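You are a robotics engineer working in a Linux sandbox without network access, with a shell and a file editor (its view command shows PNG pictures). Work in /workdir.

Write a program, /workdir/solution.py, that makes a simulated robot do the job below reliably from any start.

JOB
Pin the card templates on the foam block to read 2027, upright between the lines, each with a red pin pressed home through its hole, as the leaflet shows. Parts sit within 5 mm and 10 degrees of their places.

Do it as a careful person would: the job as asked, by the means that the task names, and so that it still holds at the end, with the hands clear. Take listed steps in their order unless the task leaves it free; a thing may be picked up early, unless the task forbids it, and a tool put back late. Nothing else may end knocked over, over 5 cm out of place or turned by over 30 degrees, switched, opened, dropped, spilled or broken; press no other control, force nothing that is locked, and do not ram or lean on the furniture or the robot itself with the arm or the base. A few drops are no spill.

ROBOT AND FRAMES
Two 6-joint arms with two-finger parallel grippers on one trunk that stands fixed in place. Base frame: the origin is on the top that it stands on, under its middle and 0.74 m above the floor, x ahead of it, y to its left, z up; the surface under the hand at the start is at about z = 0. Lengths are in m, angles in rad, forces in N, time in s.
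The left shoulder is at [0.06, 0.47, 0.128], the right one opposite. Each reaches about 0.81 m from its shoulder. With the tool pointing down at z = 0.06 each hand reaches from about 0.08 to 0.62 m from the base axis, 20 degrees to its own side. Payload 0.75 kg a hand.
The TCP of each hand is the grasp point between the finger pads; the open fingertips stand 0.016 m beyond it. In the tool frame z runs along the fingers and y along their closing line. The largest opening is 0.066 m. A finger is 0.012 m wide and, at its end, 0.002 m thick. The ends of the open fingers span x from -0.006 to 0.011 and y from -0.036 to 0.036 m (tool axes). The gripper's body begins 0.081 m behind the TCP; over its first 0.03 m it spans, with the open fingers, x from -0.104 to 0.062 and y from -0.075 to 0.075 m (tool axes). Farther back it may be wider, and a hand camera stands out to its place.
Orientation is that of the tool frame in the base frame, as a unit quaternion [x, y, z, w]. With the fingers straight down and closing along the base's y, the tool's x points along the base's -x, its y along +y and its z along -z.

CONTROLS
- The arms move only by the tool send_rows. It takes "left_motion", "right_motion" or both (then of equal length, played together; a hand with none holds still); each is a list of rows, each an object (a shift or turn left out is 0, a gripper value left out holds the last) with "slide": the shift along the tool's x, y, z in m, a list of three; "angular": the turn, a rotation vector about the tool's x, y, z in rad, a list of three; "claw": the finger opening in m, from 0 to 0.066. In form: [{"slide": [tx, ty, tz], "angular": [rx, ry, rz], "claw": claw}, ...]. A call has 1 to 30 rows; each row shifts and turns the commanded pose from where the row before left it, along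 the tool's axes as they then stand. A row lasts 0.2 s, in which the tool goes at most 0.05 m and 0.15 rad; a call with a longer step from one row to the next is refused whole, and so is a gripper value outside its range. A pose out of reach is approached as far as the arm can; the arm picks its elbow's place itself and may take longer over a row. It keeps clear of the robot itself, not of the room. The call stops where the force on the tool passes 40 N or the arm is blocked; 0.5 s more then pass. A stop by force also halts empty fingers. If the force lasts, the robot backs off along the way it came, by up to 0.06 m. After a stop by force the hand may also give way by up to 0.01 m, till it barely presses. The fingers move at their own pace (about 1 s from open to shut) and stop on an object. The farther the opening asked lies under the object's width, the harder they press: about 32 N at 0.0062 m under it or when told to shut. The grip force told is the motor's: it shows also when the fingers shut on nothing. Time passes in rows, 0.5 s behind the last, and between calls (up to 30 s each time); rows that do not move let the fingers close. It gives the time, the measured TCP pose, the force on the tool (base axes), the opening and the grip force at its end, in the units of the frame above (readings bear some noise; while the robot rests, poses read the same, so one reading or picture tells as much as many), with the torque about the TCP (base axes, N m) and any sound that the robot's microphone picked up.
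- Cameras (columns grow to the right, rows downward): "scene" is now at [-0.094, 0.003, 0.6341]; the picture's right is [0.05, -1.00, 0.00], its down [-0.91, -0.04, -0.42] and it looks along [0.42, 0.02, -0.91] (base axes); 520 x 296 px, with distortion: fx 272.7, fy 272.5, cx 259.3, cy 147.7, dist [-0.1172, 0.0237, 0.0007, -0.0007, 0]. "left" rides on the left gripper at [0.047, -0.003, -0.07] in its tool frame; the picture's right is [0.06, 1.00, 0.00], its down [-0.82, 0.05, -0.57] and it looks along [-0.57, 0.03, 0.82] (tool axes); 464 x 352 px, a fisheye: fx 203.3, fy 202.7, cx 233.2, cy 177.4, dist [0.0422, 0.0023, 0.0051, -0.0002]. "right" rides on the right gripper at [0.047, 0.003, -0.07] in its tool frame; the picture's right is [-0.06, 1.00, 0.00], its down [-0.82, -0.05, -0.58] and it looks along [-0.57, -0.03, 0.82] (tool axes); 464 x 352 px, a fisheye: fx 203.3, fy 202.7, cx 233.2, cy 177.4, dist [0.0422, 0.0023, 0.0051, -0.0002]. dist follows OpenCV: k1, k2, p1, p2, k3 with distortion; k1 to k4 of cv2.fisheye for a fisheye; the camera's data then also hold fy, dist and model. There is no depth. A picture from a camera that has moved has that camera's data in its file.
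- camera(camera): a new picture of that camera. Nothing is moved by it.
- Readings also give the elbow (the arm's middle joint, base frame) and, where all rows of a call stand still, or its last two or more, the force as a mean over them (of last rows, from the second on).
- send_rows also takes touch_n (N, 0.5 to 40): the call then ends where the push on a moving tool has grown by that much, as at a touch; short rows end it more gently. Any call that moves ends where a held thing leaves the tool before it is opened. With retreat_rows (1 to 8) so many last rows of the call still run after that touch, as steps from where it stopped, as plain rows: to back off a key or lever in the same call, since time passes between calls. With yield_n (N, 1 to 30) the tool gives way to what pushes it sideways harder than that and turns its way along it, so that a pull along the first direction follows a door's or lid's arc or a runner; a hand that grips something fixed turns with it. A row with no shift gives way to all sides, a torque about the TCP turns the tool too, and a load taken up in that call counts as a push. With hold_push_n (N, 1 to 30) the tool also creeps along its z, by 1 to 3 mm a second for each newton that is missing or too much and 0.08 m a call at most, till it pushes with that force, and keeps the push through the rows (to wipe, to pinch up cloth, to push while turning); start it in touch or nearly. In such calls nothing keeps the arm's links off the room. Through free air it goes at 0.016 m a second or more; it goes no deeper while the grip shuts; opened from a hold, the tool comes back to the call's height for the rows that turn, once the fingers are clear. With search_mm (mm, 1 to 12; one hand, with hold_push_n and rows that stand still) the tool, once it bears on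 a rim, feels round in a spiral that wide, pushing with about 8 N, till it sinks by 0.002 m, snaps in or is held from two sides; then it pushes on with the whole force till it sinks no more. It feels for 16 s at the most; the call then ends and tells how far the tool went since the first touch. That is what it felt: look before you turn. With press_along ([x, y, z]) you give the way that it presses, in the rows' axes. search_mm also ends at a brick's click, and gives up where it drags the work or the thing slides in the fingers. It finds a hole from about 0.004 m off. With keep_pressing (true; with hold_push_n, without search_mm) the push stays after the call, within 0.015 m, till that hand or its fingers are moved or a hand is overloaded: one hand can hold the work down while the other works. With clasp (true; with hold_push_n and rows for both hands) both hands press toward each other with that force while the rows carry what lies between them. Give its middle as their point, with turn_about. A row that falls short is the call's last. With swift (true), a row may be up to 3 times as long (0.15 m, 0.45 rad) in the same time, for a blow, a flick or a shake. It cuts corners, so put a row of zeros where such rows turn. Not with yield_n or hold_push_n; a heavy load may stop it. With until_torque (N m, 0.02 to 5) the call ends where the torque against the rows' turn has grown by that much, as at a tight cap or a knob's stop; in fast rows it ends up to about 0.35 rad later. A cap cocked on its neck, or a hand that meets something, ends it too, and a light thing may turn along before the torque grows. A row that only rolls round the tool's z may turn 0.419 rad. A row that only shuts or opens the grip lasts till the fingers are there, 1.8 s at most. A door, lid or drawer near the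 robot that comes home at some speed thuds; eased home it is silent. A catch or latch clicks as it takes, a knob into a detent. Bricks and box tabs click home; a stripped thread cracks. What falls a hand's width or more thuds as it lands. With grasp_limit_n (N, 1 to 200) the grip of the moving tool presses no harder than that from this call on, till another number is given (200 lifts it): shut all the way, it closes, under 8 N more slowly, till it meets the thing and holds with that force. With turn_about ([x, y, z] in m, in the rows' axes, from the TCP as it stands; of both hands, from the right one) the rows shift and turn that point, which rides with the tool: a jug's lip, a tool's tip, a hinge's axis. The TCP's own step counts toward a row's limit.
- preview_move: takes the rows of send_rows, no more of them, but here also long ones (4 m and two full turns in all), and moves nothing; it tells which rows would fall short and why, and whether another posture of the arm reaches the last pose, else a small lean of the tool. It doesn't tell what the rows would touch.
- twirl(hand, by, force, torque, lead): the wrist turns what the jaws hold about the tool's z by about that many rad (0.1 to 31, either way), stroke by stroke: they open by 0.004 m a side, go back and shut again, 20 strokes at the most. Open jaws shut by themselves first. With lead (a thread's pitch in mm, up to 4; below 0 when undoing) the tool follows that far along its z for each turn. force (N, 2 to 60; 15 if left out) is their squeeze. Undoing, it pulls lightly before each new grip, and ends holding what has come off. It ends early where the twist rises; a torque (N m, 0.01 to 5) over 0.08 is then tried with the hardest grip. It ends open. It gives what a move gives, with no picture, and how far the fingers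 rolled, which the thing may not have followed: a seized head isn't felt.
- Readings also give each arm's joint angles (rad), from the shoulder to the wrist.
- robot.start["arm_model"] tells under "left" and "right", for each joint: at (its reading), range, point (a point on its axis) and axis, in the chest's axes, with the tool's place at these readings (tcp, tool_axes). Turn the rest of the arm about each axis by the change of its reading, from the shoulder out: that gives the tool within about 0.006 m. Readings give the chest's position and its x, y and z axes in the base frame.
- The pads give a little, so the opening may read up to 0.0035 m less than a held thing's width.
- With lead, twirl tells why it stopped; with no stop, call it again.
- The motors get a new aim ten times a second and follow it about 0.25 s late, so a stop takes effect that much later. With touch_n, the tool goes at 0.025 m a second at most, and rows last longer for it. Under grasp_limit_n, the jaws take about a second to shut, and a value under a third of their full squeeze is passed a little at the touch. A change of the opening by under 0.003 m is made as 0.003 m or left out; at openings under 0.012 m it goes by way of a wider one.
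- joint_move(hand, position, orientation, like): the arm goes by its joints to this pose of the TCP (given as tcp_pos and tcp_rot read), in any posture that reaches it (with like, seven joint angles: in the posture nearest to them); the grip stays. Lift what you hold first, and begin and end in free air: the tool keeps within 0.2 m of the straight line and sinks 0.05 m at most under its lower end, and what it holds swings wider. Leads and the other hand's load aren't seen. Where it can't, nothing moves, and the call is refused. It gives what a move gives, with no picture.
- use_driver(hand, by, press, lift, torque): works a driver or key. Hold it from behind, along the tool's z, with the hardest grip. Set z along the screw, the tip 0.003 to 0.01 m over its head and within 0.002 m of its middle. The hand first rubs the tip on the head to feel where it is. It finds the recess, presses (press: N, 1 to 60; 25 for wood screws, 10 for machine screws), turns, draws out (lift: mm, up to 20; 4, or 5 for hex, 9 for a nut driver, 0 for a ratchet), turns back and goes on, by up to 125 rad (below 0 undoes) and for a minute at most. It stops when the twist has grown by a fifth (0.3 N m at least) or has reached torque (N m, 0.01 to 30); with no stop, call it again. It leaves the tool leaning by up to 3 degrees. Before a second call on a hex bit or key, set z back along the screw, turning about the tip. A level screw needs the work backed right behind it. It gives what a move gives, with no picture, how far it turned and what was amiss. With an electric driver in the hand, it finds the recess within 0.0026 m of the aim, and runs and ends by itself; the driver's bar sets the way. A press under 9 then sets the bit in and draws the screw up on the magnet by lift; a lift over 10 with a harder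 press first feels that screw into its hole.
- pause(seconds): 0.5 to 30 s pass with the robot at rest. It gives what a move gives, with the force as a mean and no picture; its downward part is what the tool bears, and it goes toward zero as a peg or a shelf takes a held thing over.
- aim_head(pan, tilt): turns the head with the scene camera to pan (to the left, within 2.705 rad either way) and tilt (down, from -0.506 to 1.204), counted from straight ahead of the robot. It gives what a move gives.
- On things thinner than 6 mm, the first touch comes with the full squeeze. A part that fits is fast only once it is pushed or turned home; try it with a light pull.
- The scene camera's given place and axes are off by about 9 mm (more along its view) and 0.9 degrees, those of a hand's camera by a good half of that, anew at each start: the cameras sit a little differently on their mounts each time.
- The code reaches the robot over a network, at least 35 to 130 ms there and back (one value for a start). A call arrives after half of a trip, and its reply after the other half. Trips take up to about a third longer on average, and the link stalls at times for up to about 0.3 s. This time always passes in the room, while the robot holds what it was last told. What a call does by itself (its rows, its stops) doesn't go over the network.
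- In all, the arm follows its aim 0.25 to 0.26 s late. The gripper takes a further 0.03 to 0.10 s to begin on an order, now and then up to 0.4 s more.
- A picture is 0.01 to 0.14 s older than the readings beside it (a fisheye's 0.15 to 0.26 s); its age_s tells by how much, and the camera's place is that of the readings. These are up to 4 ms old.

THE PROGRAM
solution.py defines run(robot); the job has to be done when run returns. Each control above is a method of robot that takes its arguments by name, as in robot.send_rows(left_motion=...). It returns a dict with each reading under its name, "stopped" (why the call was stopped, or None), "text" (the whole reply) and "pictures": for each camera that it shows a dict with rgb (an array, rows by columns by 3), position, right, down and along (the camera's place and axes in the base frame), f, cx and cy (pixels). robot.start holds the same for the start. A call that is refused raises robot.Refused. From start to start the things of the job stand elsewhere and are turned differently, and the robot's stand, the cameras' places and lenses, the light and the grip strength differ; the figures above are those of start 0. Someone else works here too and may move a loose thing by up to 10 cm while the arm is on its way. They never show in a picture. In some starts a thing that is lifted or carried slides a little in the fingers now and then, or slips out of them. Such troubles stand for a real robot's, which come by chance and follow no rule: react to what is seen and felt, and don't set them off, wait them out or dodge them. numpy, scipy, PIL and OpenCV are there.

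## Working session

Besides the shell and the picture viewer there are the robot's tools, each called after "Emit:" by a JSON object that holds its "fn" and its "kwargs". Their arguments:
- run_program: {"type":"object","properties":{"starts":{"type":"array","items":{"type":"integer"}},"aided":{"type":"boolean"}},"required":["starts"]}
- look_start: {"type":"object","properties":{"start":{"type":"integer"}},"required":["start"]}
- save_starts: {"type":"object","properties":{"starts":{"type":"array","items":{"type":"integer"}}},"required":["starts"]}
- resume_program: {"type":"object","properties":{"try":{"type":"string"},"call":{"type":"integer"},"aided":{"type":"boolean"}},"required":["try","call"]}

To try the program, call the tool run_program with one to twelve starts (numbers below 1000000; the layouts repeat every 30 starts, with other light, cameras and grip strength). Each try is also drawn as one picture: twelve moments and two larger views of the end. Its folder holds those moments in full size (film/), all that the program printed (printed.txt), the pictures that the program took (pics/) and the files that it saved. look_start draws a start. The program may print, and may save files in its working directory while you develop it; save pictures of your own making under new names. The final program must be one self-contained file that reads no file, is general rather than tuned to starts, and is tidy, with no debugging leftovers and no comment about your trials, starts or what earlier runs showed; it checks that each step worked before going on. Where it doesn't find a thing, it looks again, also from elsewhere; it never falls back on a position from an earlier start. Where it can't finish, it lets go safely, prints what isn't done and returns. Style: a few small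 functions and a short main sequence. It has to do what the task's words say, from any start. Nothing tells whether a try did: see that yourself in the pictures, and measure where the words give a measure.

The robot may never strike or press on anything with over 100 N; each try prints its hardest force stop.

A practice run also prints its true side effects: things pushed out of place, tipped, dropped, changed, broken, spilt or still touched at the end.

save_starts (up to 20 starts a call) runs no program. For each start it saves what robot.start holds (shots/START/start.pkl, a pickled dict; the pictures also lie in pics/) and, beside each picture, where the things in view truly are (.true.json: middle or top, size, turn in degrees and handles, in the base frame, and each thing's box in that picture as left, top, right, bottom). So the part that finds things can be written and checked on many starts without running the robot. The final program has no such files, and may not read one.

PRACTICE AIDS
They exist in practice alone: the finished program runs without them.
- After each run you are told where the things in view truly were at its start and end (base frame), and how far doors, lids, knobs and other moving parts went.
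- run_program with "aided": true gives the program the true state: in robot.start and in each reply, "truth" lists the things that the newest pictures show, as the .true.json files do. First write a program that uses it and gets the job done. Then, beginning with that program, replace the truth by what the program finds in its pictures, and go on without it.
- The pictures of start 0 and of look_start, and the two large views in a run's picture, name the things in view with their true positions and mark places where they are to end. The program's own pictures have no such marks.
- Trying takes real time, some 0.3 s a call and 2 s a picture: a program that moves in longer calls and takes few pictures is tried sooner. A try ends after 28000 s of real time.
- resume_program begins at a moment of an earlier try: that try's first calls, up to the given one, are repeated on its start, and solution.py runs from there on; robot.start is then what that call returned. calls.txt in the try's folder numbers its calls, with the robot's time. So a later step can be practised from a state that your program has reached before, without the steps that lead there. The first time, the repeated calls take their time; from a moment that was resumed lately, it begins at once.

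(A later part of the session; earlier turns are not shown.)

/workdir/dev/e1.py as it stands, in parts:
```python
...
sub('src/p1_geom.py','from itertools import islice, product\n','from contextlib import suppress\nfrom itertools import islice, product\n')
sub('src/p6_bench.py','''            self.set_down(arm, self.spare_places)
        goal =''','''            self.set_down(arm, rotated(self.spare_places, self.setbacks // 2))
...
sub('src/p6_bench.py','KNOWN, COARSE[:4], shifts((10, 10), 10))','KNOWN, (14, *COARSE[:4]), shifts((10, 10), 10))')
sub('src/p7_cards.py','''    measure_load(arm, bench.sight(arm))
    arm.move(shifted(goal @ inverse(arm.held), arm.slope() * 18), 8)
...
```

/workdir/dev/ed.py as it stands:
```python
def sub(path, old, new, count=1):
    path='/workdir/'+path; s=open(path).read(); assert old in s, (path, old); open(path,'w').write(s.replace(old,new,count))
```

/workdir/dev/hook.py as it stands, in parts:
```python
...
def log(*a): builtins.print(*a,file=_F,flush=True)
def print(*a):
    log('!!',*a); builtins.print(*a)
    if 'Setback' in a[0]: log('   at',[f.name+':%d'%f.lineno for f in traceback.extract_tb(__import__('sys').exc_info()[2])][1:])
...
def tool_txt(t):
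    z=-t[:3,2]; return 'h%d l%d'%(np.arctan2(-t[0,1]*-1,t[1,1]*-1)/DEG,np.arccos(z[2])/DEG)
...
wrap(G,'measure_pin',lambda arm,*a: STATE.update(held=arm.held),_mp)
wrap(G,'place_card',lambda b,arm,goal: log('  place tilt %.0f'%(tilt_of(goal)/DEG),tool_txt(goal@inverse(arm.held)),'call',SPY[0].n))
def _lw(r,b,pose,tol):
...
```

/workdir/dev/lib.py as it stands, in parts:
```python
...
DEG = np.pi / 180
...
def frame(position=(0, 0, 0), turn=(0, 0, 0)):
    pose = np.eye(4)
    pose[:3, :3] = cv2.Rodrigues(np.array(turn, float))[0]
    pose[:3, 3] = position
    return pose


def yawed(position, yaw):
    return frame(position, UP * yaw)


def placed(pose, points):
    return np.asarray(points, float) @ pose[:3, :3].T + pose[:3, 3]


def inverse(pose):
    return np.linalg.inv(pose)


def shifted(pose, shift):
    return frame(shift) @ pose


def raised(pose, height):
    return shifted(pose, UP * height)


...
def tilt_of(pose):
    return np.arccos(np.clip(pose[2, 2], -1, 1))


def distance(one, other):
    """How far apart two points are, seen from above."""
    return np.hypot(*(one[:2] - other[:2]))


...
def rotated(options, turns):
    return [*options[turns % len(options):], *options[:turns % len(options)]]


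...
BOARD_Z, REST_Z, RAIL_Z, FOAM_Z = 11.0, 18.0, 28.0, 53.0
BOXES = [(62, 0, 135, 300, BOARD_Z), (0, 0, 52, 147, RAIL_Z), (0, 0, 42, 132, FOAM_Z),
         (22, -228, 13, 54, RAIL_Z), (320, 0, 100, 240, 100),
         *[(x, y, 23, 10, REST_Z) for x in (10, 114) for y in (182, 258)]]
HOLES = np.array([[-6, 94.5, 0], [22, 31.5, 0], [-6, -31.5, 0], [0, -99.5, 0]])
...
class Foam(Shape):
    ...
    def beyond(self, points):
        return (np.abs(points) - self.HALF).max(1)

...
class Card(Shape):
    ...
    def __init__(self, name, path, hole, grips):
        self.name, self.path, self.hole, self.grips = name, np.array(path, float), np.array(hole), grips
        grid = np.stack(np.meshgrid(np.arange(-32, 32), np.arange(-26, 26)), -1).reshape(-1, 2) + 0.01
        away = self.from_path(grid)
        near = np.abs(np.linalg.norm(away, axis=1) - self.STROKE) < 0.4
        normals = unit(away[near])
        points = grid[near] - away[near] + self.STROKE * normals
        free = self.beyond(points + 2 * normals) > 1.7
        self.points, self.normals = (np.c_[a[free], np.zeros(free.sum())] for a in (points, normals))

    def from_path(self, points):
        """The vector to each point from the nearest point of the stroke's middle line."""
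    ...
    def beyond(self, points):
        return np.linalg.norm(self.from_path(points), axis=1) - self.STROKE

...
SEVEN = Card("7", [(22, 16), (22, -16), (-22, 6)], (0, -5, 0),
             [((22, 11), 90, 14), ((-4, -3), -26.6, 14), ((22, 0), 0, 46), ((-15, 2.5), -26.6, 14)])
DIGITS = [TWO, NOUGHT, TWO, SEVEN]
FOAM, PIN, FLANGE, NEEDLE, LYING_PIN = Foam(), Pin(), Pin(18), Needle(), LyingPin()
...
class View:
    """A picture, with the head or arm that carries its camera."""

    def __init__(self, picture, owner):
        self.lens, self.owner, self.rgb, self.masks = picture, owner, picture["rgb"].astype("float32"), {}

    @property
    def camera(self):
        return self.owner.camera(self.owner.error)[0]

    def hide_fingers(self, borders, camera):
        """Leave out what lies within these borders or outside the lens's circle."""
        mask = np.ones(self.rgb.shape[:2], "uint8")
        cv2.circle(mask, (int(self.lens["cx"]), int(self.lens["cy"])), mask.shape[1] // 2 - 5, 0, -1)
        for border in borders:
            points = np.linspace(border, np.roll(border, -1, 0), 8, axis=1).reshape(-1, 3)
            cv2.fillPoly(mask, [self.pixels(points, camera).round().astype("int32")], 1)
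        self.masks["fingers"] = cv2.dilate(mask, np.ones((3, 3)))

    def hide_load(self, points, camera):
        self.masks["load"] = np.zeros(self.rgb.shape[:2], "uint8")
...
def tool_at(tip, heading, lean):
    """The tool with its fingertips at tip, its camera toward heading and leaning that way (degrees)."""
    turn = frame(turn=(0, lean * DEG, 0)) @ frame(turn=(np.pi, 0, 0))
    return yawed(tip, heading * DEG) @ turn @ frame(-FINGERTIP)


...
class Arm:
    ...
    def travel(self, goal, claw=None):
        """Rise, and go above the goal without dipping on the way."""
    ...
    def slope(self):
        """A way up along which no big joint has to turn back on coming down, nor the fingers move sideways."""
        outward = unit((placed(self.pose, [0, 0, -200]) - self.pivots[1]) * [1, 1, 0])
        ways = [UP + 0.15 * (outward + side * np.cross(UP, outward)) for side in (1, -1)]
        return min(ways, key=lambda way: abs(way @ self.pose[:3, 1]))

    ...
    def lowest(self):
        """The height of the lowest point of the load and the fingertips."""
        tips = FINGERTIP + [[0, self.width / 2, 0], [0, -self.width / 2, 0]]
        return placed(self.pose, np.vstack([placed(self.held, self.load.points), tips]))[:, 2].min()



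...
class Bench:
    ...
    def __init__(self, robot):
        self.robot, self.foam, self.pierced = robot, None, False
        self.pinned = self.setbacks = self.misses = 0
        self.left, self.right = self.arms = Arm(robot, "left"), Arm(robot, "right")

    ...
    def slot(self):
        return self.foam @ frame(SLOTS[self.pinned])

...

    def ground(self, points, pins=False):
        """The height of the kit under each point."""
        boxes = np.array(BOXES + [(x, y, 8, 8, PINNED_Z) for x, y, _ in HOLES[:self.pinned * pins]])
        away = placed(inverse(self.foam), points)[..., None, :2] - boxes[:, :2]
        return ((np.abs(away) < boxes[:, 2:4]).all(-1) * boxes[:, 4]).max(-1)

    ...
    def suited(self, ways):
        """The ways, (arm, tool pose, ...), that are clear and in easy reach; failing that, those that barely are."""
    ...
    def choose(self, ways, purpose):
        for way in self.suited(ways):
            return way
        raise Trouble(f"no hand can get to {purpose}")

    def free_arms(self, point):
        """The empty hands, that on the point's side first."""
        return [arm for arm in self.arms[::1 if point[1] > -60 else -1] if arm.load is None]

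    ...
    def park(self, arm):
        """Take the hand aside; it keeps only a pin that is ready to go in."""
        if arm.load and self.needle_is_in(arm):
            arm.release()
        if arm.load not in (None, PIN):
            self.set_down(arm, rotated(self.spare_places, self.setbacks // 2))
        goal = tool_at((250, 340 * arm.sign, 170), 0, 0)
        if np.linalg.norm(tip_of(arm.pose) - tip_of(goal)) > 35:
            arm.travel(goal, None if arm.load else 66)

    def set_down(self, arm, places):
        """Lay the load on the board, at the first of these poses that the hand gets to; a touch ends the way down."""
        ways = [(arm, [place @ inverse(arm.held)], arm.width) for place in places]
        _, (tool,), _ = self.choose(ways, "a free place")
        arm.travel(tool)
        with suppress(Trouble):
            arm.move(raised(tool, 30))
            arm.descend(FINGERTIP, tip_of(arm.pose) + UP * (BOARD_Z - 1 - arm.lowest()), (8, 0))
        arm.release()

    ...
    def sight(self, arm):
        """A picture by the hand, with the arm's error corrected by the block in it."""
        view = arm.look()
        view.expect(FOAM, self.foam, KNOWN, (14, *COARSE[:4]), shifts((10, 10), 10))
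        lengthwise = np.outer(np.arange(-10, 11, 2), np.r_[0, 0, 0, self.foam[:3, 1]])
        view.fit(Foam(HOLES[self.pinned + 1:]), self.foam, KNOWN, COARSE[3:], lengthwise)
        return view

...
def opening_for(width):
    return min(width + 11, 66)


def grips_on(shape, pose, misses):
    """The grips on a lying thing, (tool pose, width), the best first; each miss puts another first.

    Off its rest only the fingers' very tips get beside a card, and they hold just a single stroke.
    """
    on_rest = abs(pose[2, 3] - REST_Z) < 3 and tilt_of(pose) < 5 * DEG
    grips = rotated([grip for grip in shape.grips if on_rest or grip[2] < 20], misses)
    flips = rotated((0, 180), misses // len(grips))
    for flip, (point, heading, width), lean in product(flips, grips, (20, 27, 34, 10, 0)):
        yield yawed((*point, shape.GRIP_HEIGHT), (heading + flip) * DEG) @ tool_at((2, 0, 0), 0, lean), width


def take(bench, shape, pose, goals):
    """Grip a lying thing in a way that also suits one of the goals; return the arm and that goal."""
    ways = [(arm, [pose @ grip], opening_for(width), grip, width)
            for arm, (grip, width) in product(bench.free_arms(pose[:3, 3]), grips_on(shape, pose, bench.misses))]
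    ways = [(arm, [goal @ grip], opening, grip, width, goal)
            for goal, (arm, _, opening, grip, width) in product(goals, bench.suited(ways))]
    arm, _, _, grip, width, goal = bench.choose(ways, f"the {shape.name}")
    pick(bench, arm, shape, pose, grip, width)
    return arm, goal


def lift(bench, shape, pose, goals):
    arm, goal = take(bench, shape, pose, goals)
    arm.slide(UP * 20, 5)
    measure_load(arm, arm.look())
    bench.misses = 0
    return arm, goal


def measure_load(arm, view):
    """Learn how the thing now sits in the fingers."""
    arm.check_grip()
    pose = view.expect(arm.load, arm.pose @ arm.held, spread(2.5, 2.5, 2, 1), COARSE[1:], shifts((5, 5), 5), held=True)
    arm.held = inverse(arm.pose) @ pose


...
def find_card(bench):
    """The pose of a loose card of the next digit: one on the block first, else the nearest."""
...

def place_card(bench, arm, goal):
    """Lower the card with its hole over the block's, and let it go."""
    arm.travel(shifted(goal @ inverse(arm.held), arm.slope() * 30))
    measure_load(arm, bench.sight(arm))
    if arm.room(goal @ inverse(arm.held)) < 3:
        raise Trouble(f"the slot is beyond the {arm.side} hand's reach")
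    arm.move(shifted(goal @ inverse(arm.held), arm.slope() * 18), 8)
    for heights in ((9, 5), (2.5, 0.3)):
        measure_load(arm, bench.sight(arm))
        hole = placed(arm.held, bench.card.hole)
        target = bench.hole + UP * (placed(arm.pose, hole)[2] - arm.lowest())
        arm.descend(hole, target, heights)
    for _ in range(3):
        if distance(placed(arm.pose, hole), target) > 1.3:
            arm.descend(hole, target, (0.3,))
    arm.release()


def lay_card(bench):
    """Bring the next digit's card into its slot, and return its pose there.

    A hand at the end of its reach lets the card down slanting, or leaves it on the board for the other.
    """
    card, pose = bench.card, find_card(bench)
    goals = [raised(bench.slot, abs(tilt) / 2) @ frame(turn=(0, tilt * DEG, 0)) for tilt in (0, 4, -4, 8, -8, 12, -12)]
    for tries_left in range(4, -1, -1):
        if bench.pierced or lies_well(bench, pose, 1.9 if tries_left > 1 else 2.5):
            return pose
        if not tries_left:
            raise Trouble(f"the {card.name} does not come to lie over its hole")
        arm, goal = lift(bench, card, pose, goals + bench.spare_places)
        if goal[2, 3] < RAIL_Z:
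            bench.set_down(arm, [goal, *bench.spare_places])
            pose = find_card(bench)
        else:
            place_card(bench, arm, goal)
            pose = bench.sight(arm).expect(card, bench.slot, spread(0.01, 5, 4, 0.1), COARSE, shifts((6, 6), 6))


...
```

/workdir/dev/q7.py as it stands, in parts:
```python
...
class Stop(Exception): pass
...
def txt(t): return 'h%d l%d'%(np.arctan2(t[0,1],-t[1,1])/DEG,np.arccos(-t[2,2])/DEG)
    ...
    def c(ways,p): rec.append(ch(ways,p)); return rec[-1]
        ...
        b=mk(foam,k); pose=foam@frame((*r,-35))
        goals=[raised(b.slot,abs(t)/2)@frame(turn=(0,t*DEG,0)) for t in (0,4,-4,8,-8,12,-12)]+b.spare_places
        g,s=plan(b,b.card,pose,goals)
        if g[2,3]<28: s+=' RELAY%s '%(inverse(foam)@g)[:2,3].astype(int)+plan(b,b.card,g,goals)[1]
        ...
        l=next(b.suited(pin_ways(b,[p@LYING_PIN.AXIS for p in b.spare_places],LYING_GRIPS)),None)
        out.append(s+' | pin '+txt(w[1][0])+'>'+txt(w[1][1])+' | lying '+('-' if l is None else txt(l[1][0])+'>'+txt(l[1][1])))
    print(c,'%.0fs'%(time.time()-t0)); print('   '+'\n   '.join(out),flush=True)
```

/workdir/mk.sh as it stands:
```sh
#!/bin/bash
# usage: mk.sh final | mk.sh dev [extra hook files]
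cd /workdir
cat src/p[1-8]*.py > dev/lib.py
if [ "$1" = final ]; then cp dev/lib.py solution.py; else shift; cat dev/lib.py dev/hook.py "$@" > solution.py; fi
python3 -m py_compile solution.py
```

```bash
cd /workdir && cat dev/ed.py && python3 - <<'E'
import sys; sys.path.insert(0,'dev')
from ed import sub
sub('src/p2_shapes.py','''BOXES = [(62, 0, 135, 300, BOARD_Z), (0, 0, 52, 147, RAIL_Z), (0, 0, 42, 132, FOAM_Z),
         (22, -228, 13, 54, RAIL_Z), (320, 0, 100, 240, 100),
         *[(x, y, 23, 10, REST_Z) for x in (10, 114) for y in (182, 258)]]''',
'''RESTS = list(product((114, 10), (182, 258)))
BOXES = [(62, 0, 135, 300, BOARD_Z), (0, 0, 52, 147, RAIL_Z), (0, 0, 42, 132, FOAM_Z),
         (22, -228, 13, 54, RAIL_Z), (320, 0, 100, 240, 100), *[(x, y, 23, 10, REST_Z) for x, y in RESTS]]''')
sub('src/p2_shapes.py','''        self.points, self.normals = (np.c_[a[free], np.zeros(free.sum())] for a in (points, normals))
''','''        self.points, self.normals = (np.c_[a[free], np.zeros(free.sum())] for a in (points, normals))
        self.middle = np.r_[grid[self.beyond(grid) < 0].mean(0), 0]
''')
sub('src/p2_shapes.py','''             [((22, 11), 90, 14), ((-4, -3), -26.6, 14), ((22, 0), 0, 46), ((-15, 2.5), -26.6, 14)])''',
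'''             [((22, 0), 0, 46), ((22, 11), 90, 14), ((-4, -3), -26.6, 14), ((-15, 2.5), -26.6, 14)])''')
sub('src/p6_bench.py','''        self.robot, self.foam, self.pierced = robot, None, False
''','''        self.robot, self.foam, self.pierced, self.emptied = robot, None, False, []
''')
sub('src/p6_bench.py','''    def ground(self, points, pins=False):''','''    @property
    def rest_places(self):
        """Poses for the next card on the rests that have been emptied, with its top toward the right hand."""
        return [self.foam @ yawed((*rest, REST_Z - FOAM_Z), -90 * DEG) @ frame(-self.card.middle) for rest in RESTS
                if any(distance(placed(self.foam, (*rest, 0)), place) < 20 for place in self.emptied)]

    def ground(self, points, pins=False):''')
sub('src/p6_bench.py','''        if arm.load not in (None, PIN):
            self.set_down(arm, rotated(self.spare_places, self.setbacks // 2))''','''        if arm.load not in (None, PIN):
            rests = self.rest_places if arm.load is self.card else []
            self.set_down(arm, rotated(rests + self.spare_places, self.setbacks // 2))''')
sub('src/p6_bench.py','''        """Lay the load on the board, at the first of these poses that the hand gets to; a touch ends the way down."""
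        ways = [(arm, [place @ inverse(arm.held)], arm.width) for place in places]
        _, (tool,), _ = self.choose(ways, "a free place")
''','''        """Lay the load down at the first of these poses that the hand gets to; a touch ends the way down."""
        ways = [(arm, [place @ inverse(arm.held)], arm.width, place[2, 3]) for place in places]
        _, (tool,), _, level = self.choose(ways, "a free place")
''')
sub('src/p6_bench.py','''UP * (BOARD_Z - 1 - arm.lowest())''','''UP * (level - 1 - arm.lowest())''')
sub('src/p7_cards.py','''product(flips, grips, (20, 27, 34, 10, 0))''','''product(flips, grips, (20, 27, 34, 40, 10, 0))''')
sub('src/p7_cards.py','''def take(bench, shape, pose, goals):
    """Grip a lying thing in a way that also suits one of the goals; return the arm and that goal."""
    ways = [(arm, [pose @ grip], opening_for(width), grip, width)
            for arm, (grip, width) in product(bench.free_arms(pose[:3, 3]), grips_on(shape, pose, bench.misses))]
    ways = [(arm, [goal @ grip], opening, grip, width, goal)
            for goal, (arm, _, opening, grip, width) in product(goals, bench.suited(ways))]
    arm, _, _, grip, width, goal = bench.choose(ways, f"the {shape.name}")
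''','''def carrying_ways(bench, shape, pose, goals):
    """The ways to bring a lying thing to one of the goals, by the grips that a free hand gets on it."""
    ways = [(arm, [pose @ grip], opening_for(width), grip, width)
            for arm, (grip, width) in product(bench.free_arms(pose[:3, 3]), grips_on(shape, pose, bench.misses))]
    return [(arm, [goal @ grip], opening, grip, width, goal)
            for goal, (arm, _, opening, grip, width) in product(goals, bench.suited(ways))]


def take(bench, shape, pose, goals):
    """Grip a lying thing in a way that also suits one of the goals; return the arm and that goal."""
    arm, _, _, grip, width, goal = bench.choose(carrying_ways(bench, shape, pose, goals), f"the {shape.name}")
''')
sub('src/p7_cards.py','''def place_card(bench, arm, goal):
    """Lower the card with its hole over the block's, and let it go."""
    arm.travel(shifted(goal @ inverse(arm.held), arm.slope() * 30))
    measure_load(arm, bench.sight(arm))
''','''def reaches_slot(bench, pose):
    return any(bench.suited(carrying_ways(bench, bench.card, pose, [bench.slot])))


def place_card(bench, arm):
    """Lower the card with its hole over the block's, and let it go; one that is nearly there stays low."""
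    goal = bench.slot
    if distance(placed(arm.pose, arm.held[:3, 3]), goal[:3, 3]) > 10:
        arm.travel(shifted(goal @ inverse(arm.held), arm.slope() * 30))
    measure_load(arm, bench.sight(arm))
''')
sub('src/p7_cards.py','''    A hand at the end of its reach lets the card down slanting, or leaves it on the board for the other.
    """
    card, pose = bench.card, find_card(bench)
    goals = [raised(bench.slot, abs(tilt) / 2) @ frame(turn=(0, tilt * DEG, 0)) for tilt in (0, 4, -4, 8, -8, 12, -12)]
''','''    A hand that does not reach the slot leaves the card for the other: on a rest, failing that on the board.
    """
    card, pose = bench.card, find_card(bench)
''')
sub('src/p7_cards.py','''        arm, goal = lift(bench, card, pose, goals + bench.spare_places)
        if goal[2, 3] < RAIL_Z:
            bench.set_down(arm, [goal, *bench.spare_places])
            pose = find_card(bench)
        else:
            place_card(bench, arm, goal)
''','''        if bench.right.load and not reaches_slot(bench, pose):
            bench.set_down(bench.right, bench.spare_places)
        relays = [place for place in bench.rest_places if reaches_slot(bench, place)] + bench.spare_places
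        arm, goal = lift(bench, card, pose, [bench.slot, *relays])
        bench.emptied.append(pose[:3, 3])
        if goal[2, 3] < RAIL_Z:
            bench.set_down(arm, [goal, *relays])
            pose = find_card(bench)
        else:
            place_card(bench, arm)
''')
sub('dev/hook.py','''lambda b,arm,goal: log('  place tilt %.0f'%(tilt_of(goal)/DEG),tool_txt(goal@inverse(arm.held)),'call',SPY[0].n))''','''lambda b,arm: log('  place',arm.side,tool_txt(b.slot@inverse(arm.held)),'call',SPY[0].n))''')
sub('dev/q7.py','''        goals=[raised(b.slot,abs(t)/2)@frame(turn=(0,t*DEG,0)) for t in (0,4,-4,8,-8,12,-12)]+b.spare_places
''','''        b.emptied=[placed(foam,(*q,0)) for q in [(114,182),(10,182),(10,258),(114,258)][:k]]
        rel=[p for p in b.rest_places if reaches_slot(b,p)]; goals=[b.slot]+rel+b.spare_places
''')
sub('dev/q7.py','''        out.append(s+' | pin '+txt(w[1][0])+'>'+txt(w[1][1])+' | lying '+('-' if l is None else txt(l[1][0])+'>'+txt(l[1][1])))''','''        out.append(s+' nrel %d'%len(rel))''')
E
./mk.sh dev && cd dev && python3 q7.py; python3 -c "
from lib import *
print([c.middle for c in DIGITS])"
```

```text
def sub(path, old, new, count=1):
    path='/workdir/'+path; s=open(path).read(); assert old in s, (path, old); open(path,'w').write(s.replace(old,new,count))
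(131, 0) 8s
   l w44 h0 l19>h0 l19 t0 r59 nrel 0
   l w44 h0 l19>h0 l19 t0 r32 nrel 1
   l w44 h0 l19>h0 l19 t0 r29 nrel 1
   l w46 h0 l19>h-90 l19 t0 r62 RELAY[115 189] r w46 h-90 l34>h0 l34 t0 r41 nrel 1
(131, 50) 8s
   l w44 h0 l19>h0 l19 t0 r71 nrel 0
   l w44 h0 l19>h0 l19 t0 r44 nrel 1
   l w44 h0 l19>h0 l19 t0 r41 nrel 1
   l w46 h0 l19>h0 l19 t0 r35 nrel 3
(131, -50) 9s
   l w44 h0 l19>h0 l19 t0 r47 nrel 0
   l w44 h0 l19>h0 l19 t0 r20 nrel 1
   l w44 h0 l19>h-90 l19 t0 r56 RELAY[114 180] r w44 h-90 l19>h0 l19 t0 r40 nrel 1
   l w46 h0 l19>h-90 l19 t0 r56 RELAY[115 189] r w46 h-90 l19>h0 l19 t0 r40 nrel 1
(181, 0) 7s
   l w44 h0 l19>h0 l19 t0 r99 nrel 0
   l w44 h0 l19>h0 l19 t0 r81 nrel 1
   l w44 h0 l19>h0 l19 t0 r33 nrel 2
   l w14 h90 l19>h90 l19 t0 r25 nrel 3
(181, 50) 7s
   l w44 h0 l19>h0 l19 t0 r91 nrel 0
   l w44 h0 l19>h0 l19 t0 r93 nrel 1
   l w44 h0 l19>h0 l19 t0 r77 nrel 2
   l w46 h0 l19>h0 l19 t0 r18 nrel 3
(231, -100) 7s
   l w44 h0 l19>h0 l19 t0 r36 nrel 0
   l w58 h90 l19>h90 l19 t0 r56 nrel 1
   l w58 h90 l26>h90 l26 t0 r39 nrel 2
   l w14 h90 l40>h90 l40 t0 r30 nrel 3
(231, 50) 11s
   l w44 h0 l19>h0 l19 t0 r83 nrel 0
   l w44 h0 l19>h0 l19 t0 r99 nrel 1
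   l w44 h0 l19>h0 l19 t0 r56 nrel 2
   l w46 h0 l0>h0 l0 t0 r24 nrel 3
(231, 100) 12s
   l w44 h0 l19>h0 l19 t0 r63 nrel 0
   l w44 h0 l19>h0 l19 t0 r86 nrel 1
   l w44 h0 l19>h0 l19 t0 r46 nrel 2
   l w46 h0 l19>h0 l19 t0 r31 nrel 3
[array([-1.49945559, -0.67997135,  0.        ]), array([-0.01898551, -0.02562802,  0.        ]), array([-1.49945559, -0.67997135,  0.        ]), array([ 7.26      , -1.18516129,  0.        ])]
```

```bash
cd /workdir && python3 - <<'E'
import sys; sys.path.insert(0,'dev')
from ed import sub
sub('src/p7_cards.py','''    for flip, (point, heading, width), lean in product(flips, grips, (20, 27, 34, 40, 10, 0)):
        yield yawed((*point, shape.GRIP_HEIGHT), (heading + flip) * DEG) @ tool_at((2, 0, 0), 0, lean), width
''','''    for flip, leans, (point, heading, width) in product(flips, ((20, 27, 34), (10, 0)), grips):
        for lean in leans:
            yield yawed((*point, shape.GRIP_HEIGHT), (heading + flip) * DEG) @ tool_at((2, 0, 0), 0, lean), width
''')
E
./mk.sh dev && cd dev && python3 q7.py | grep -v "l w44 h0 l19>h0"
```

```text
(131, 0) 7s
   l w46 h0 l19>h-90 l19 t0 r62 RELAY[115 189] r w46 h-90 l34>h0 l34 t0 r41 nrel 1
(131, 50) 7s
   l w46 h0 l19>h0 l19 t0 r35 nrel 2
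(131, -50) 8s
   l w44 h0 l19>h-90 l19 t0 r56 RELAY[114 180] r w44 h-90 l19>h0 l19 t0 r40 nrel 1
   l w46 h0 l19>h-90 l19 t0 r56 RELAY[115 189] r w46 h-90 l19>h0 l19 t0 r40 nrel 1
(181, 0) 6s
   l w14 h90 l19>h90 l19 t0 r25 nrel 3
(181, 50) 6s
   l w46 h0 l19>h0 l19 t0 r18 nrel 3
(231, -100) 7s
   l w58 h90 l19>h90 l19 t0 r56 nrel 1
   l w58 h90 l26>h90 l26 t0 r39 nrel 2
   l w46 h0 l19>h-90 l19 t0 r33 RELAY[115 189] r w46 h-90 l19>h0 l19 t0 r42 nrel 3
(231, 50) 9s
   l w14 h90 l19>h90 l19 t0 r86 nrel 3
(231, 100) 10s
   l w46 h0 l19>h0 l19 t0 r31 nrel 3
```

Emit:
{"fn": "run_program", "kwargs": {"starts": [124,125,126,127,128,129,130,131]}}

```text
start 124: the program ran to its end; ended at 579 s after 393 calls; force stops 0; side effects: none; picture: runs/038_start124/film.png
truly, at the start (base frame, m): punched card two middle [0.245, 0.182, 0.019], turned -90.0 degrees; punched card nought middle [0.141, 0.182, 0.019], turned -90.0 degrees; punched card two middle [0.141, 0.258, 0.019], turned -90.0 degrees; punched card seven middle [0.245, 0.258, 0.019], turned -90.0 degrees; red push pin middle [0.153, -0.186, 0.029], turned -90.0 degrees; red push pin middle [0.153, -0.214, 0.029], turned -90.0 degrees; red push pin middle [0.153, -0.242, 0.029], turned -90.0 degrees; red push pin middle [0.153, -0.27, 0.029], turned -90.0 degrees; template leaflet middle [0.445, 0.068, 0.133], turned -91.0 degrees; template work board middle [0.193, 0.0, 0.014], turned -90.0 degrees; ruled foam block middle [0.131, 0.0, 0.032], turned -90.0 degrees
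truly, at the end (base frame, m): punched card two middle [0.131, 0.094, 0.054], turned -90.0 degrees; punched card nought middle [0.131, 0.029, 0.054], turned -88.0 degrees; punched card two middle [0.131, -0.032, 0.054], turned -89.0 degrees; punched card seven middle [0.13, -0.095, 0.054], turned -89.0 degrees; red push pin middle [0.131, -0.1, 0.056], turned -101.0 degrees; red push pin middle [0.125, -0.032, 0.056], turned -102.0 degrees; red push pin middle [0.153, 0.031, 0.056], turned -101.0 degrees; red push pin middle [0.125, 0.094, 0.056], turned -102.0 degrees; template leaflet middle [0.445, 0.068, 0.133], turned -91.0 degrees; template work board middle [0.193, 0.0, 0.014], turned -90.0 degrees; ruled foam block middle [0.131, -0.001, 0.032], turned -90.0 degrees
All four digits are pinned upright.

start 125: the program ran to its end; ended at 608 s after 394 calls; force stops 0; side effects: none; picture: runs/038_start125/film.png
truly, at the start (base frame, m): punched card two middle [0.245, 0.182, 0.019], turned -90.0 degrees; punched card nought middle [0.141, 0.182, 0.019], turned -90.0 degrees; punched card two middle [0.141, 0.258, 0.019], turned -90.0 degrees; punched card seven middle [0.245, 0.258, 0.019], turned -90.0 degrees; red push pin middle [0.153, -0.186, 0.029], turned -90.0 degrees; red push pin middle [0.153, -0.214, 0.029], turned -90.0 degrees; red push pin middle [0.153, -0.242, 0.029], turned -90.0 degrees; red push pin middle [0.153, -0.27, 0.029], turned -90.0 degrees; template leaflet middle [0.479, 0.043, 0.133], turned -90.0 degrees; ruled foam block middle [0.131, 0.0, 0.032], turned -90.0 degrees; template work board middle [0.193, 0.0, 0.014], turned -90.0 degrees
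truly, at the end (base frame, m): punched card two middle [0.131, 0.093, 0.054], turned -89.0 degrees; punched card nought middle [0.132, 0.03, 0.054], turned -88.0 degrees; punched card two middle [0.131, -0.032, 0.054], turned -89.0 degrees; punched card seven middle [0.132, -0.095, 0.054], turned -90.0 degrees; red push pin middle [0.131, -0.1, 0.056], turned -102.0 degrees; red push pin middle [0.125, -0.032, 0.056], turned -102.0 degrees; red push pin middle [0.153, 0.031, 0.056], turned -102.0 degrees; red push pin middle [0.125, 0.094, 0.056], turned -87.0 degrees; ruled foam block middle [0.131, -0.001, 0.032], turned -90.0 degrees; template work board middle [0.193, 0.0, 0.014], turned -90.0 degrees; template leaflet middle [0.479, 0.043, 0.133], turned -90.0 degrees
All four digits are pinned upright.

start 126: the program ran to its end; ended at 499 s after 366 calls; force stops 0; side effects: none; picture: runs/038_start126/film.png
truly, at the start (base frame, m): punched card two middle [0.295, 0.232, 0.019], turned -90.0 degrees; punched card nought middle [0.191, 0.232, 0.019], turned -90.0 degrees; punched card two middle [0.191, 0.308, 0.019], turned -90.0 degrees; punched card seven middle [0.295, 0.308, 0.019], turned -90.0 degrees; red push pin middle [0.203, -0.136, 0.029], turned -90.0 degrees; red push pin middle [0.203, -0.164, 0.029], turned -90.0 degrees; red push pin middle [0.203, -0.192, 0.029], turned -90.0 degrees; red push pin middle [0.203, -0.22, 0.029], turned -90.0 degrees; template leaflet middle [0.53, 0.021, 0.133], turned -91.0 degrees; template work board middle [0.243, 0.05, 0.014], turned -90.0 degrees; ruled foam block middle [0.181, 0.05, 0.032], turned -90.0 degrees
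truly, at the end (base frame, m): punched card two middle [0.181, 0.143, 0.054], turned -90.0 degrees; punched card nought middle [0.18, 0.08, 0.054], turned -89.0 degrees; punched card two middle [0.18, 0.018, 0.054], turned -90.0 degrees; punched card seven middle [0.181, -0.045, 0.054], turned -87.0 degrees; red push pin middle [0.18, -0.05, 0.056], turned -102.0 degrees; red push pin middle [0.174, 0.018, 0.056], turned -101.0 degrees; red push pin middle [0.202, 0.081, 0.056], turned -101.0 degrees; red push pin middle [0.174, 0.144, 0.056], turned -131.0 degrees; ruled foam block middle [0.18, 0.049, 0.032], turned -90.0 degrees; template work board middle [0.243, 0.05, 0.014], turned -90.0 degrees; template leaflet middle [0.53, 0.021, 0.133], turned -91.0 degrees
All four digits are pinned upright.

start 127: the program ran to its end; ended at 632 s after 426 calls; force stops 0; side effects: none; picture: runs/038_start127/film.png
truly, at the start (base frame, m): punched card two middle [0.245, 0.182, 0.019], turned -90.0 degrees; punched card nought middle [0.141, 0.182, 0.019], turned -90.0 degrees; punched card two middle [0.141, 0.258, 0.019], turned -90.0 degrees; punched card seven middle [0.245, 0.258, 0.019], turned -90.0 degrees; red push pin middle [0.153, -0.186, 0.029], turned -90.0 degrees; red push pin middle [0.153, -0.214, 0.029], turned -90.0 degrees; red push pin middle [0.153, -0.242, 0.029], turned -90.0 degrees; red push pin middle [0.153, -0.27, 0.029], turned -90.0 degrees; template leaflet middle [0.455, -0.032, 0.133], turned -87.0 degrees; template work board middle [0.193, 0.0, 0.014], turned -90.0 degrees; ruled foam block middle [0.131, 0.0, 0.032], turned -90.0 degrees
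truly, at the end (base frame, m): punched card two middle [0.13, 0.093, 0.054], turned -92.0 degrees; punched card nought middle [0.131, 0.029, 0.054], turned -88.0 degrees; punched card two middle [0.131, -0.032, 0.054], turned -89.0 degrees; punched card seven middle [0.131, -0.096, 0.054], turned -90.0 degrees; red push pin middle [0.13, -0.1, 0.056], turned -101.0 degrees; red push pin middle [0.124, -0.032, 0.056], turned -94.0 degrees; red push pin middle [0.152, 0.031, 0.056], turned -103.0 degrees; red push pin middle [0.124, 0.094, 0.056], turned -102.0 degrees; template work board middle [0.193, 0.0, 0.014], turned -90.0 degrees; ruled foam block middle [0.13, -0.001, 0.032], turned -90.0 degrees; template leaflet middle [0.455, -0.032, 0.133], turned -87.0 degrees
Setback with 3 digits pinned: the right hand has no proper hold.
All four digits are pinned upright.

start 128: the program ran to its end; ended at 761 s after 474 calls; force stops 0; side effects: none; picture: runs/038_start128/film.png
truly, at the start (base frame, m): punched card two middle [0.245, 0.132, 0.019], turned -90.0 degrees; punched card nought middle [0.141, 0.132, 0.019], turned -90.0 degrees; punched card two middle [0.141, 0.208, 0.019], turned -90.0 degrees; punched card seven middle [0.245, 0.208, 0.019], turned -90.0 degrees; red push pin middle [0.153, -0.236, 0.029], turned -90.0 degrees; red push pin middle [0.153, -0.264, 0.029], turned -90.0 degrees; red push pin middle [0.153, -0.292, 0.029], turned -90.0 degrees; red push pin middle [0.153, -0.32, 0.029], turned -90.0 degrees; template leaflet middle [0.474, -0.048, 0.133], turned -93.0 degrees; template work board middle [0.193, -0.05, 0.014], turned -90.0 degrees; ruled foam block middle [0.131, -0.05, 0.032],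 turned -90.0 degrees
truly, at the end (base frame, m): punched card two middle [0.131, 0.046, 0.054], turned -90.0 degrees; punched card nought middle [0.132, -0.019, 0.054], turned -89.0 degrees; punched card two middle [0.245, 0.137, 0.019], turned 168.0 degrees; punched card seven middle [0.245, 0.208, 0.019], turned -90.0 degrees; red push pin middle [0.153, -0.236, 0.029], turned -90.0 degrees; red push pin middle [0.153, -0.264, 0.029], turned -90.0 degrees; red push pin middle [0.153, -0.018, 0.056], turned -118.0 degrees; red push pin middle [0.125, 0.045, 0.056], turned -101.0 degrees; template work board middle [0.193, -0.05, 0.014], turned -90.0 degrees; ruled foam block middle [0.131, -0.05, 0.032], turned -90.0 degrees; template leaflet middle [0.474, -0.048, 0.133], turned -93.0 degrees
Setback with 2 digits pinned: stopped in row 3 (left hand): the held thing left the tool; the commanded pose is now the measured one.
Setback with 2 digits pinned: stopped in row 2 (left hand): the held thing left the tool; the commanded pose is now the measured one.
Setback with 2 digits pinned: the left hand has no proper hold.
Setback with 2 digits pinned: the left hand has no proper hold.
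Setback with 2 digits pinned: the left hand has no proper hold.
Setback with 2 digits pinned: stopped in row 4 (right hand): the held thing left the tool; the commanded pose is now the measured one.
Setback with 2 digits pinned: the right hand has no proper hold.
Setback with 2 digits pinned: the right hand has no proper hold.
Not done: the digits 2, 7 are not pinned.

start 129: the program ran to its end; ended at 494 s after 360 calls; force stops 0; side effects: none; picture: runs/038_start129/film.png
truly, at the start (base frame, m): punched card two middle [0.245, 0.232, 0.019], turned -90.0 degrees; punched card nought middle [0.141, 0.232, 0.019], turned -90.0 degrees; punched card two middle [0.141, 0.308, 0.019], turned -90.0 degrees; punched card seven middle [0.245, 0.308, 0.019], turned -90.0 degrees; red push pin middle [0.153, -0.136, 0.029], turned -90.0 degrees; red push pin middle [0.153, -0.164, 0.029], turned -90.0 degrees; red push pin middle [0.153, -0.192, 0.029], turned -90.0 degrees; red push pin middle [0.153, -0.22, 0.029], turned -90.0 degrees; template leaflet middle [0.451, 0.013, 0.133], turned -91.0 degrees; template work board middle [0.193, 0.05, 0.014], turned -90.0 degrees; ruled foam block middle [0.131, 0.05, 0.032], turned -90.0 degrees
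truly, at the end (base frame, m): punched card two middle [0.131, 0.144, 0.054], turned -89.0 degrees; punched card nought middle [0.132, 0.081, 0.054], turned -89.0 degrees; punched card two middle [0.131, 0.019, 0.054], turned -90.0 degrees; punched card seven middle [0.132, -0.043, 0.054], turned -88.0 degrees; red push pin middle [0.131, -0.049, 0.056], turned -105.0 degrees; red push pin middle [0.125, 0.019, 0.056], turned -102.0 degrees; red push pin middle [0.153, 0.082, 0.056], turned -105.0 degrees; red push pin middle [0.125, 0.145, 0.056], turned -123.0 degrees; ruled foam block middle [0.131, 0.05, 0.032], turned -90.0 degrees; template work board middle [0.193, 0.05, 0.014], turned -90.0 degrees; template leaflet middle [0.451, 0.013, 0.133], turned -91.0 degrees
All four digits are pinned upright.

start 130: the program ran to its end; ended at 592 s after 398 calls; force stops 0; side effects: none; picture: runs/038_start130/film.png
truly, at the start (base frame, m): punched card two middle [0.345, 0.082, 0.019], turned -90.0 degrees; punched card nought middle [0.241, 0.082, 0.019], turned -90.0 degrees; punched card two middle [0.241, 0.158, 0.019], turned -90.0 degrees; punched card seven middle [0.345, 0.158, 0.019], turned -90.0 degrees; red push pin middle [0.253, -0.286, 0.029], turned -90.0 degrees; red push pin middle [0.253, -0.314, 0.029], turned -90.0 degrees; red push pin middle [0.253, -0.342, 0.029], turned -90.0 degrees; red push pin middle [0.253, -0.37, 0.029], turned -90.0 degrees; ruled foam block middle [0.231, -0.1, 0.032], turned -90.0 degrees; template work board middle [0.293, -0.1, 0.014], turned -90.0 degrees; template leaflet middle [0.57, -0.138, 0.133], turned -86.0 degrees
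truly, at the end (base frame, m): punched card two middle [0.23, -0.005, 0.054], turned -89.0 degrees; punched card nought middle [0.23, -0.068, 0.054], turned -91.0 degrees; punched card two middle [0.229, -0.132, 0.054], turned -89.0 degrees; punched card seven middle [0.231, -0.194, 0.054], turned -88.0 degrees; red push pin middle [0.23, -0.2, 0.056], turned -102.0 degrees; red push pin middle [0.224, -0.132, 0.056], turned -103.0 degrees; red push pin middle [0.252, -0.069, 0.056], turned -101.0 degrees; red push pin middle [0.224, -0.006, 0.056], turned -102.0 degrees; ruled foam block middle [0.23, -0.101, 0.032], turned -90.0 degrees; template work board middle [0.293, -0.1, 0.014], turned -90.0 degrees; template leaflet middle [0.57, -0.138, 0.133], turned -86.0 degrees
All four digits are pinned upright.

start 131: the program ran to its end; ended at 684 s after 437 calls; force stops 0; side effects: none; picture: runs/038_start131/film.png
truly, at the start (base frame, m): punched card two middle [0.245, 0.132, 0.019], turned -90.0 degrees; punched card nought middle [0.141, 0.132, 0.019], turned -90.0 degrees; punched card two middle [0.141, 0.208, 0.019], turned -90.0 degrees; punched card seven middle [0.245, 0.208, 0.019], turned -90.0 degrees; red push pin middle [0.153, -0.236, 0.029], turned -90.0 degrees; red push pin middle [0.153, -0.264, 0.029], turned -90.0 degrees; red push pin middle [0.153, -0.292, 0.029], turned -90.0 degrees; red push pin middle [0.153, -0.32, 0.029], turned -90.0 degrees; template leaflet middle [0.458, -0.123, 0.133], turned -90.0 degrees; template work board middle [0.193, -0.05, 0.014], turned -90.0 degrees; ruled foam block middle [0.131, -0.05, 0.032], turned -90.0 degrees
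truly, at the end (base frame, m): punched card two middle [0.131, 0.043, 0.054], turned -89.0 degrees; punched card nought middle [0.131, -0.02, 0.054], turned -88.0 degrees; punched card two middle [0.13, -0.083, 0.054], turned -90.0 degrees; punched card seven middle [0.13, -0.144, 0.054], turned -89.0 degrees; red push pin middle [0.13, -0.15, 0.056], turned -106.0 degrees; red push pin middle [0.124, -0.082, 0.056], turned -101.0 degrees; red push pin middle [0.152, -0.019, 0.056], turned -101.0 degrees; red push pin middle [0.124, 0.044, 0.056], turned -102.0 degrees; template leaflet middle [0.458, -0.123, 0.133], turned -90.0 degrees; template work board middle [0.193, -0.05, 0.014], turned -90.0 degrees; ruled foam block middle [0.13, -0.05, 0.032], turned -90.0 degrees
All four digits are pinned upright.
```

```bash
cd /workdir; grep -v "^    v" runs/038_start128/log.txt | sed -n '/SLOT 2/,$p' | cut -c1-200 | grep -v "   at"; for s in 124 125 127 130 131; do echo == $s; grep -v "^    v" runs/038_start$s/log.txt | sed -n '/SLOT 3/,/RESULT card.*True/p' | cut -c1-160; done
```

```text
SLOT 2 call 204 t 280
  found card (10.0 256.9 -35.0 | -0.0 -0.0 -0.2)
  pick left 2 w 44 h0 l19 call 212
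  miss [-0.6  0.4 -0.8] F [ 0.1 -0.4  1.4]
  grip 43.2 7.8
  set_down left 2 (114.7 180.5 -35.0 | 0.0 0.0 -90.0) call 226
  #227 stopped in row 3 (left hand): the held thing left the tool; the commanded pose is now the measured one
!! Setback with 2 digits pinned: stopped in row 3 (left hand): the held thing left the tool; the commanded pose is now the measured one.
SLOT 2 call 237 t 336
  found card (-12.9 272.9 -39.2 | 7.3 -9.8 -131.8)
  pick left 2 w 14 h-42 l15 call 243
  miss [-0.1 -0.9  3.5] F [ 0.6  2.  17. ]
  #255 stopped in row 2 (left hand): the held thing left the tool; the commanded pose is now the measured one
!! Setback with 2 digits pinned: stopped in row 2 (left hand): the held thing left the tool; the commanded pose is now the measured one.
SLOT 2 call 267 t 387
  found card (-13.7 269.4 -38.8 | 7.0 -8.5 -135.3)
  pick left 2 w 14 h-45 l15 call 273
  miss [-0.2 -1.2  3. ] F [ 2.   0.1 14. ]
!! Setback with 2 digits pinned: the left hand has no proper hold.
SLOT 2 call 297 t 438
  found card (-18.1 267.3 -38.0 | 8.9 -10.9 -132.1)
  pick left 2 w 14 h-42 l15 call 303
  miss [-1.9 -0.3  4.7] F [ 1.2 -0.3  2.6]
!! Setback with 2 digits pinned: the left hand has no proper hold.
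SLOT 2 call 327 t 489
  found card (-23.3 265.6 -38.2 | 14.4 -0.7 -124.3)
  pick left 2 w 14 h-34 l12 call 333
  miss [ 1.6 -0.9  4.3] F [ 1.2  2.7 18.7]
!! Setback with 2 digits pinned: the left hand has no proper hold.
SLOT 2 call 357 t 544
  found card (-23.7 264.5 -37.6 | 14.2 -0.6 -125.0)
  pick left 2 w 14 h-35 l12 call 363
  miss [-0.2  0.8  0.3] F [ 0.8 -1.2  3.3]
  grip 13.5 8.0
  set_down left 2 (114.7 180.5 -35.0 | 0.0 0.0 -90.0) call 377
  found card (115.7 182.1 -35.0 | 0.0 -0.0 -89.5)
  pick right 2 w 44 h-89 l19 call 393
  miss [0.8 0.3 2.3] F [1.2 2.3 1.7]
  grip 41.4 7.9
  #407 stopped in row 4 (right hand): the held thing left the tool; the commanded pose is now the measured one
!! Setback with 2 digits pinned: stopped in row 4 (right hand): the held thing left the tool; the commanded pose is now the measured one.
SLOT 2 call 419 t 651
  found card (115.4 183.4 -35.1 | 0.0 -0.0 -91.0)
  pick right 2 w 44 h-91 l19 call 425
  miss [-0.5  1.2  2.4] F [0.4 2.9 1.3]
!! Setback with 2 digits pinned: the right hand has no proper hold.
SLOT 2 call 450 t 714
  found card (117.2 183.1 -35.1 | 0.0 -0.0 -94.5)
  pick right 2 w 44 h-94 l19 call 456
  miss [-0.4  0.7  0.8] F [-0.7 -1.4  1.7]
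!! Setback with 2 digits pinned: the right hand has no proper hold.
!! Not done: the digits 2, 7 are not pinned.
END cpu 78 views 149 t 761
== 124
SLOT 3 call 261 t 368
  found card (113.2 254.2 -35.0 | -0.0 0.0 -0.3)
  pick left 7 w 46 h0 l20 call 269
  miss [-0.2 -0.9 -0.4] F [ 0.7 -0.1  1.5]
  grip 45.2 8.6
  inhand shift (1.4 -1.1 0.7 | 1.0 0.2 -0.6) 45.2
  set_down left 7 (115.2 189.3 -35.0 | 0.0 0.0 -90.0) call 283
  found card (114.8 186.8 -35.0 | 0.0 0.0 -90.5)
  pick right 7 w 46 h-90 l27 call 301
  miss [ 0.6 -1.3 -4.8] F [-1.1 -2.4 -0.5]
  grip 47.9 9.5
  inhand shift (3.4 0.6 -2.2 | 1.3 0.2 -0.7) 45.2
  place right h0 l26 call 316
 RESULT card 3 [-1.2  0.7] yaw 0.0 True
== 125
SLOT 3 call 262 t 388
  found card (115.0 256.9 -35.0 | 0.0 -0.0 0.2)
  pick left 7 w 46 h0 l19 call 270
  miss [-0.4 -0.4 -0.8] F [ 1.1 -0.6  2.8]
  grip 45.1 9.0
  set_down left 7 (115.2 189.3 -35.0 | 0.0 0.0 -90.0) call 284
  found card (116.1 187.2 -34.9 | -0.0 0.0 -90.5)
  pick right 7 w 46 h-89 l34 call 302
  miss [0.6 0.2 0.1] F [0.5 2.1 2.5]
  grip 45.0 8.8
  inhand shift (-1.4 0.3 1.2 | -1.1 2.2 2.8) 45.0
  place right h-2 l32 call 317
  inhand shift (1.5 -0.7 -0.2 | 1.3 0.5 -0.8) 45.0
 RESULT card 3 [ 1.8 -0.3] yaw -0.1 True
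== 127
SLOT 3 call 261 t 360
  found card (112.3 255.6 -35.0 | 0.0 -0.0 0.4)
  pick left 7 w 46 h0 l19 call 269
  miss [-0.6  0.2 -0. ] F [-0.2  0.4  2. ]
  grip 45.4 8.4
  set_down left 7 (115.2 189.3 -35.0 | 0.0 0.0 -90.0) call 283
  found card (114.9 188.7 -34.9 | -0.0 0.0 -83.6)
  pick right 7 w 46 h-84 l34 call 301
  miss [ 0.9 -0.1  3.6] F [-4.4 -9.6 -0.2]
!! Setback with 3 digits pinned: the right hand has no proper hold.
   at ['work:1311', 'g:1392', 'lay_card:1068', 'lift:967', 'take:962', 'g:1392', 'pick:931', 'g:1392', 'grip:679', 'check_grip:684']
SLOT 3 call 326 t 487
  found card (111.9 187.3 -35.1 | -0.0 0.0 -77.9)
  pick right 7 w 14 h-105 l33 call 332
  miss [-0.8  2.2  4.2] F [1.3 3.8 1.5]
  grip 13.3 9.5
  inhand shift (-2.1 -0.4 0.5 | 0.3 0.6 0.2) 13.3
  place right h-27 l32 call 348
 RESULT card 3 [ 0.7 -0.7] yaw -0.2 True
== 130
SLOT 3 call 264 t 379
  found card (115.0 256.7 -35.0 | -0.0 0.0 -0.0)
  pick left 7 w 46 h0 l19 call 273
  miss [ 0.8 -0.3  0.3] F [1.3 0.5 2.2]
  grip 45.2 9.6
  set_down left 7 (115.2 189.3 -35.0 | 0.0 0.0 -90.0) call 287
  found card (114.0 189.3 -35.0 | -0.0 0.0 -90.2)
  pick right 7 w 46 h-90 l20 call 305
  miss [ 0.4 -0.6 -0.9] F [0.7 2.5 1.3]
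  grip 48.0 8.6
  place right h-2 l19 call 320
  inhand shift (-1.2 0.2 -0.9 | -1.0 0.0 0.2) 45.2
 RESULT card 3 [1.1 1.2] yaw 1.9 True
== 131
SLOT 3 call 297 t 455
  found card (112.9 256.8 -35.1 | 0.0 0.0 0.1)
  pick left 7 w 46 h0 l19 call 309
  miss [ 0.6  0.1 -1.2] F [ 1.  -0.4  2.4]
  grip 45.2 8.8
  inhand shift (1.4 0.0 0.7 | 0.4 0.3 0.2) 45.2
  set_down left 7 (115.2 189.3 -35.0 | 0.0 0.0 -90.0) call 323
  found card (114.8 189.8 -35.0 | -0.0 0.0 -89.7)
  pick right 7 w 46 h-90 l20 call 344
  miss [0.8 0.2 0.7] F [0.8 2.  1.2]
  grip 47.9 8.2
  inhand shift (-1.2 1.2 1.9 | 1.6 0.7 -1.6) 45.2
  place right h0 l19 call 359
 RESULT card 3 [0.6 1.4] yaw 0.1 True
```

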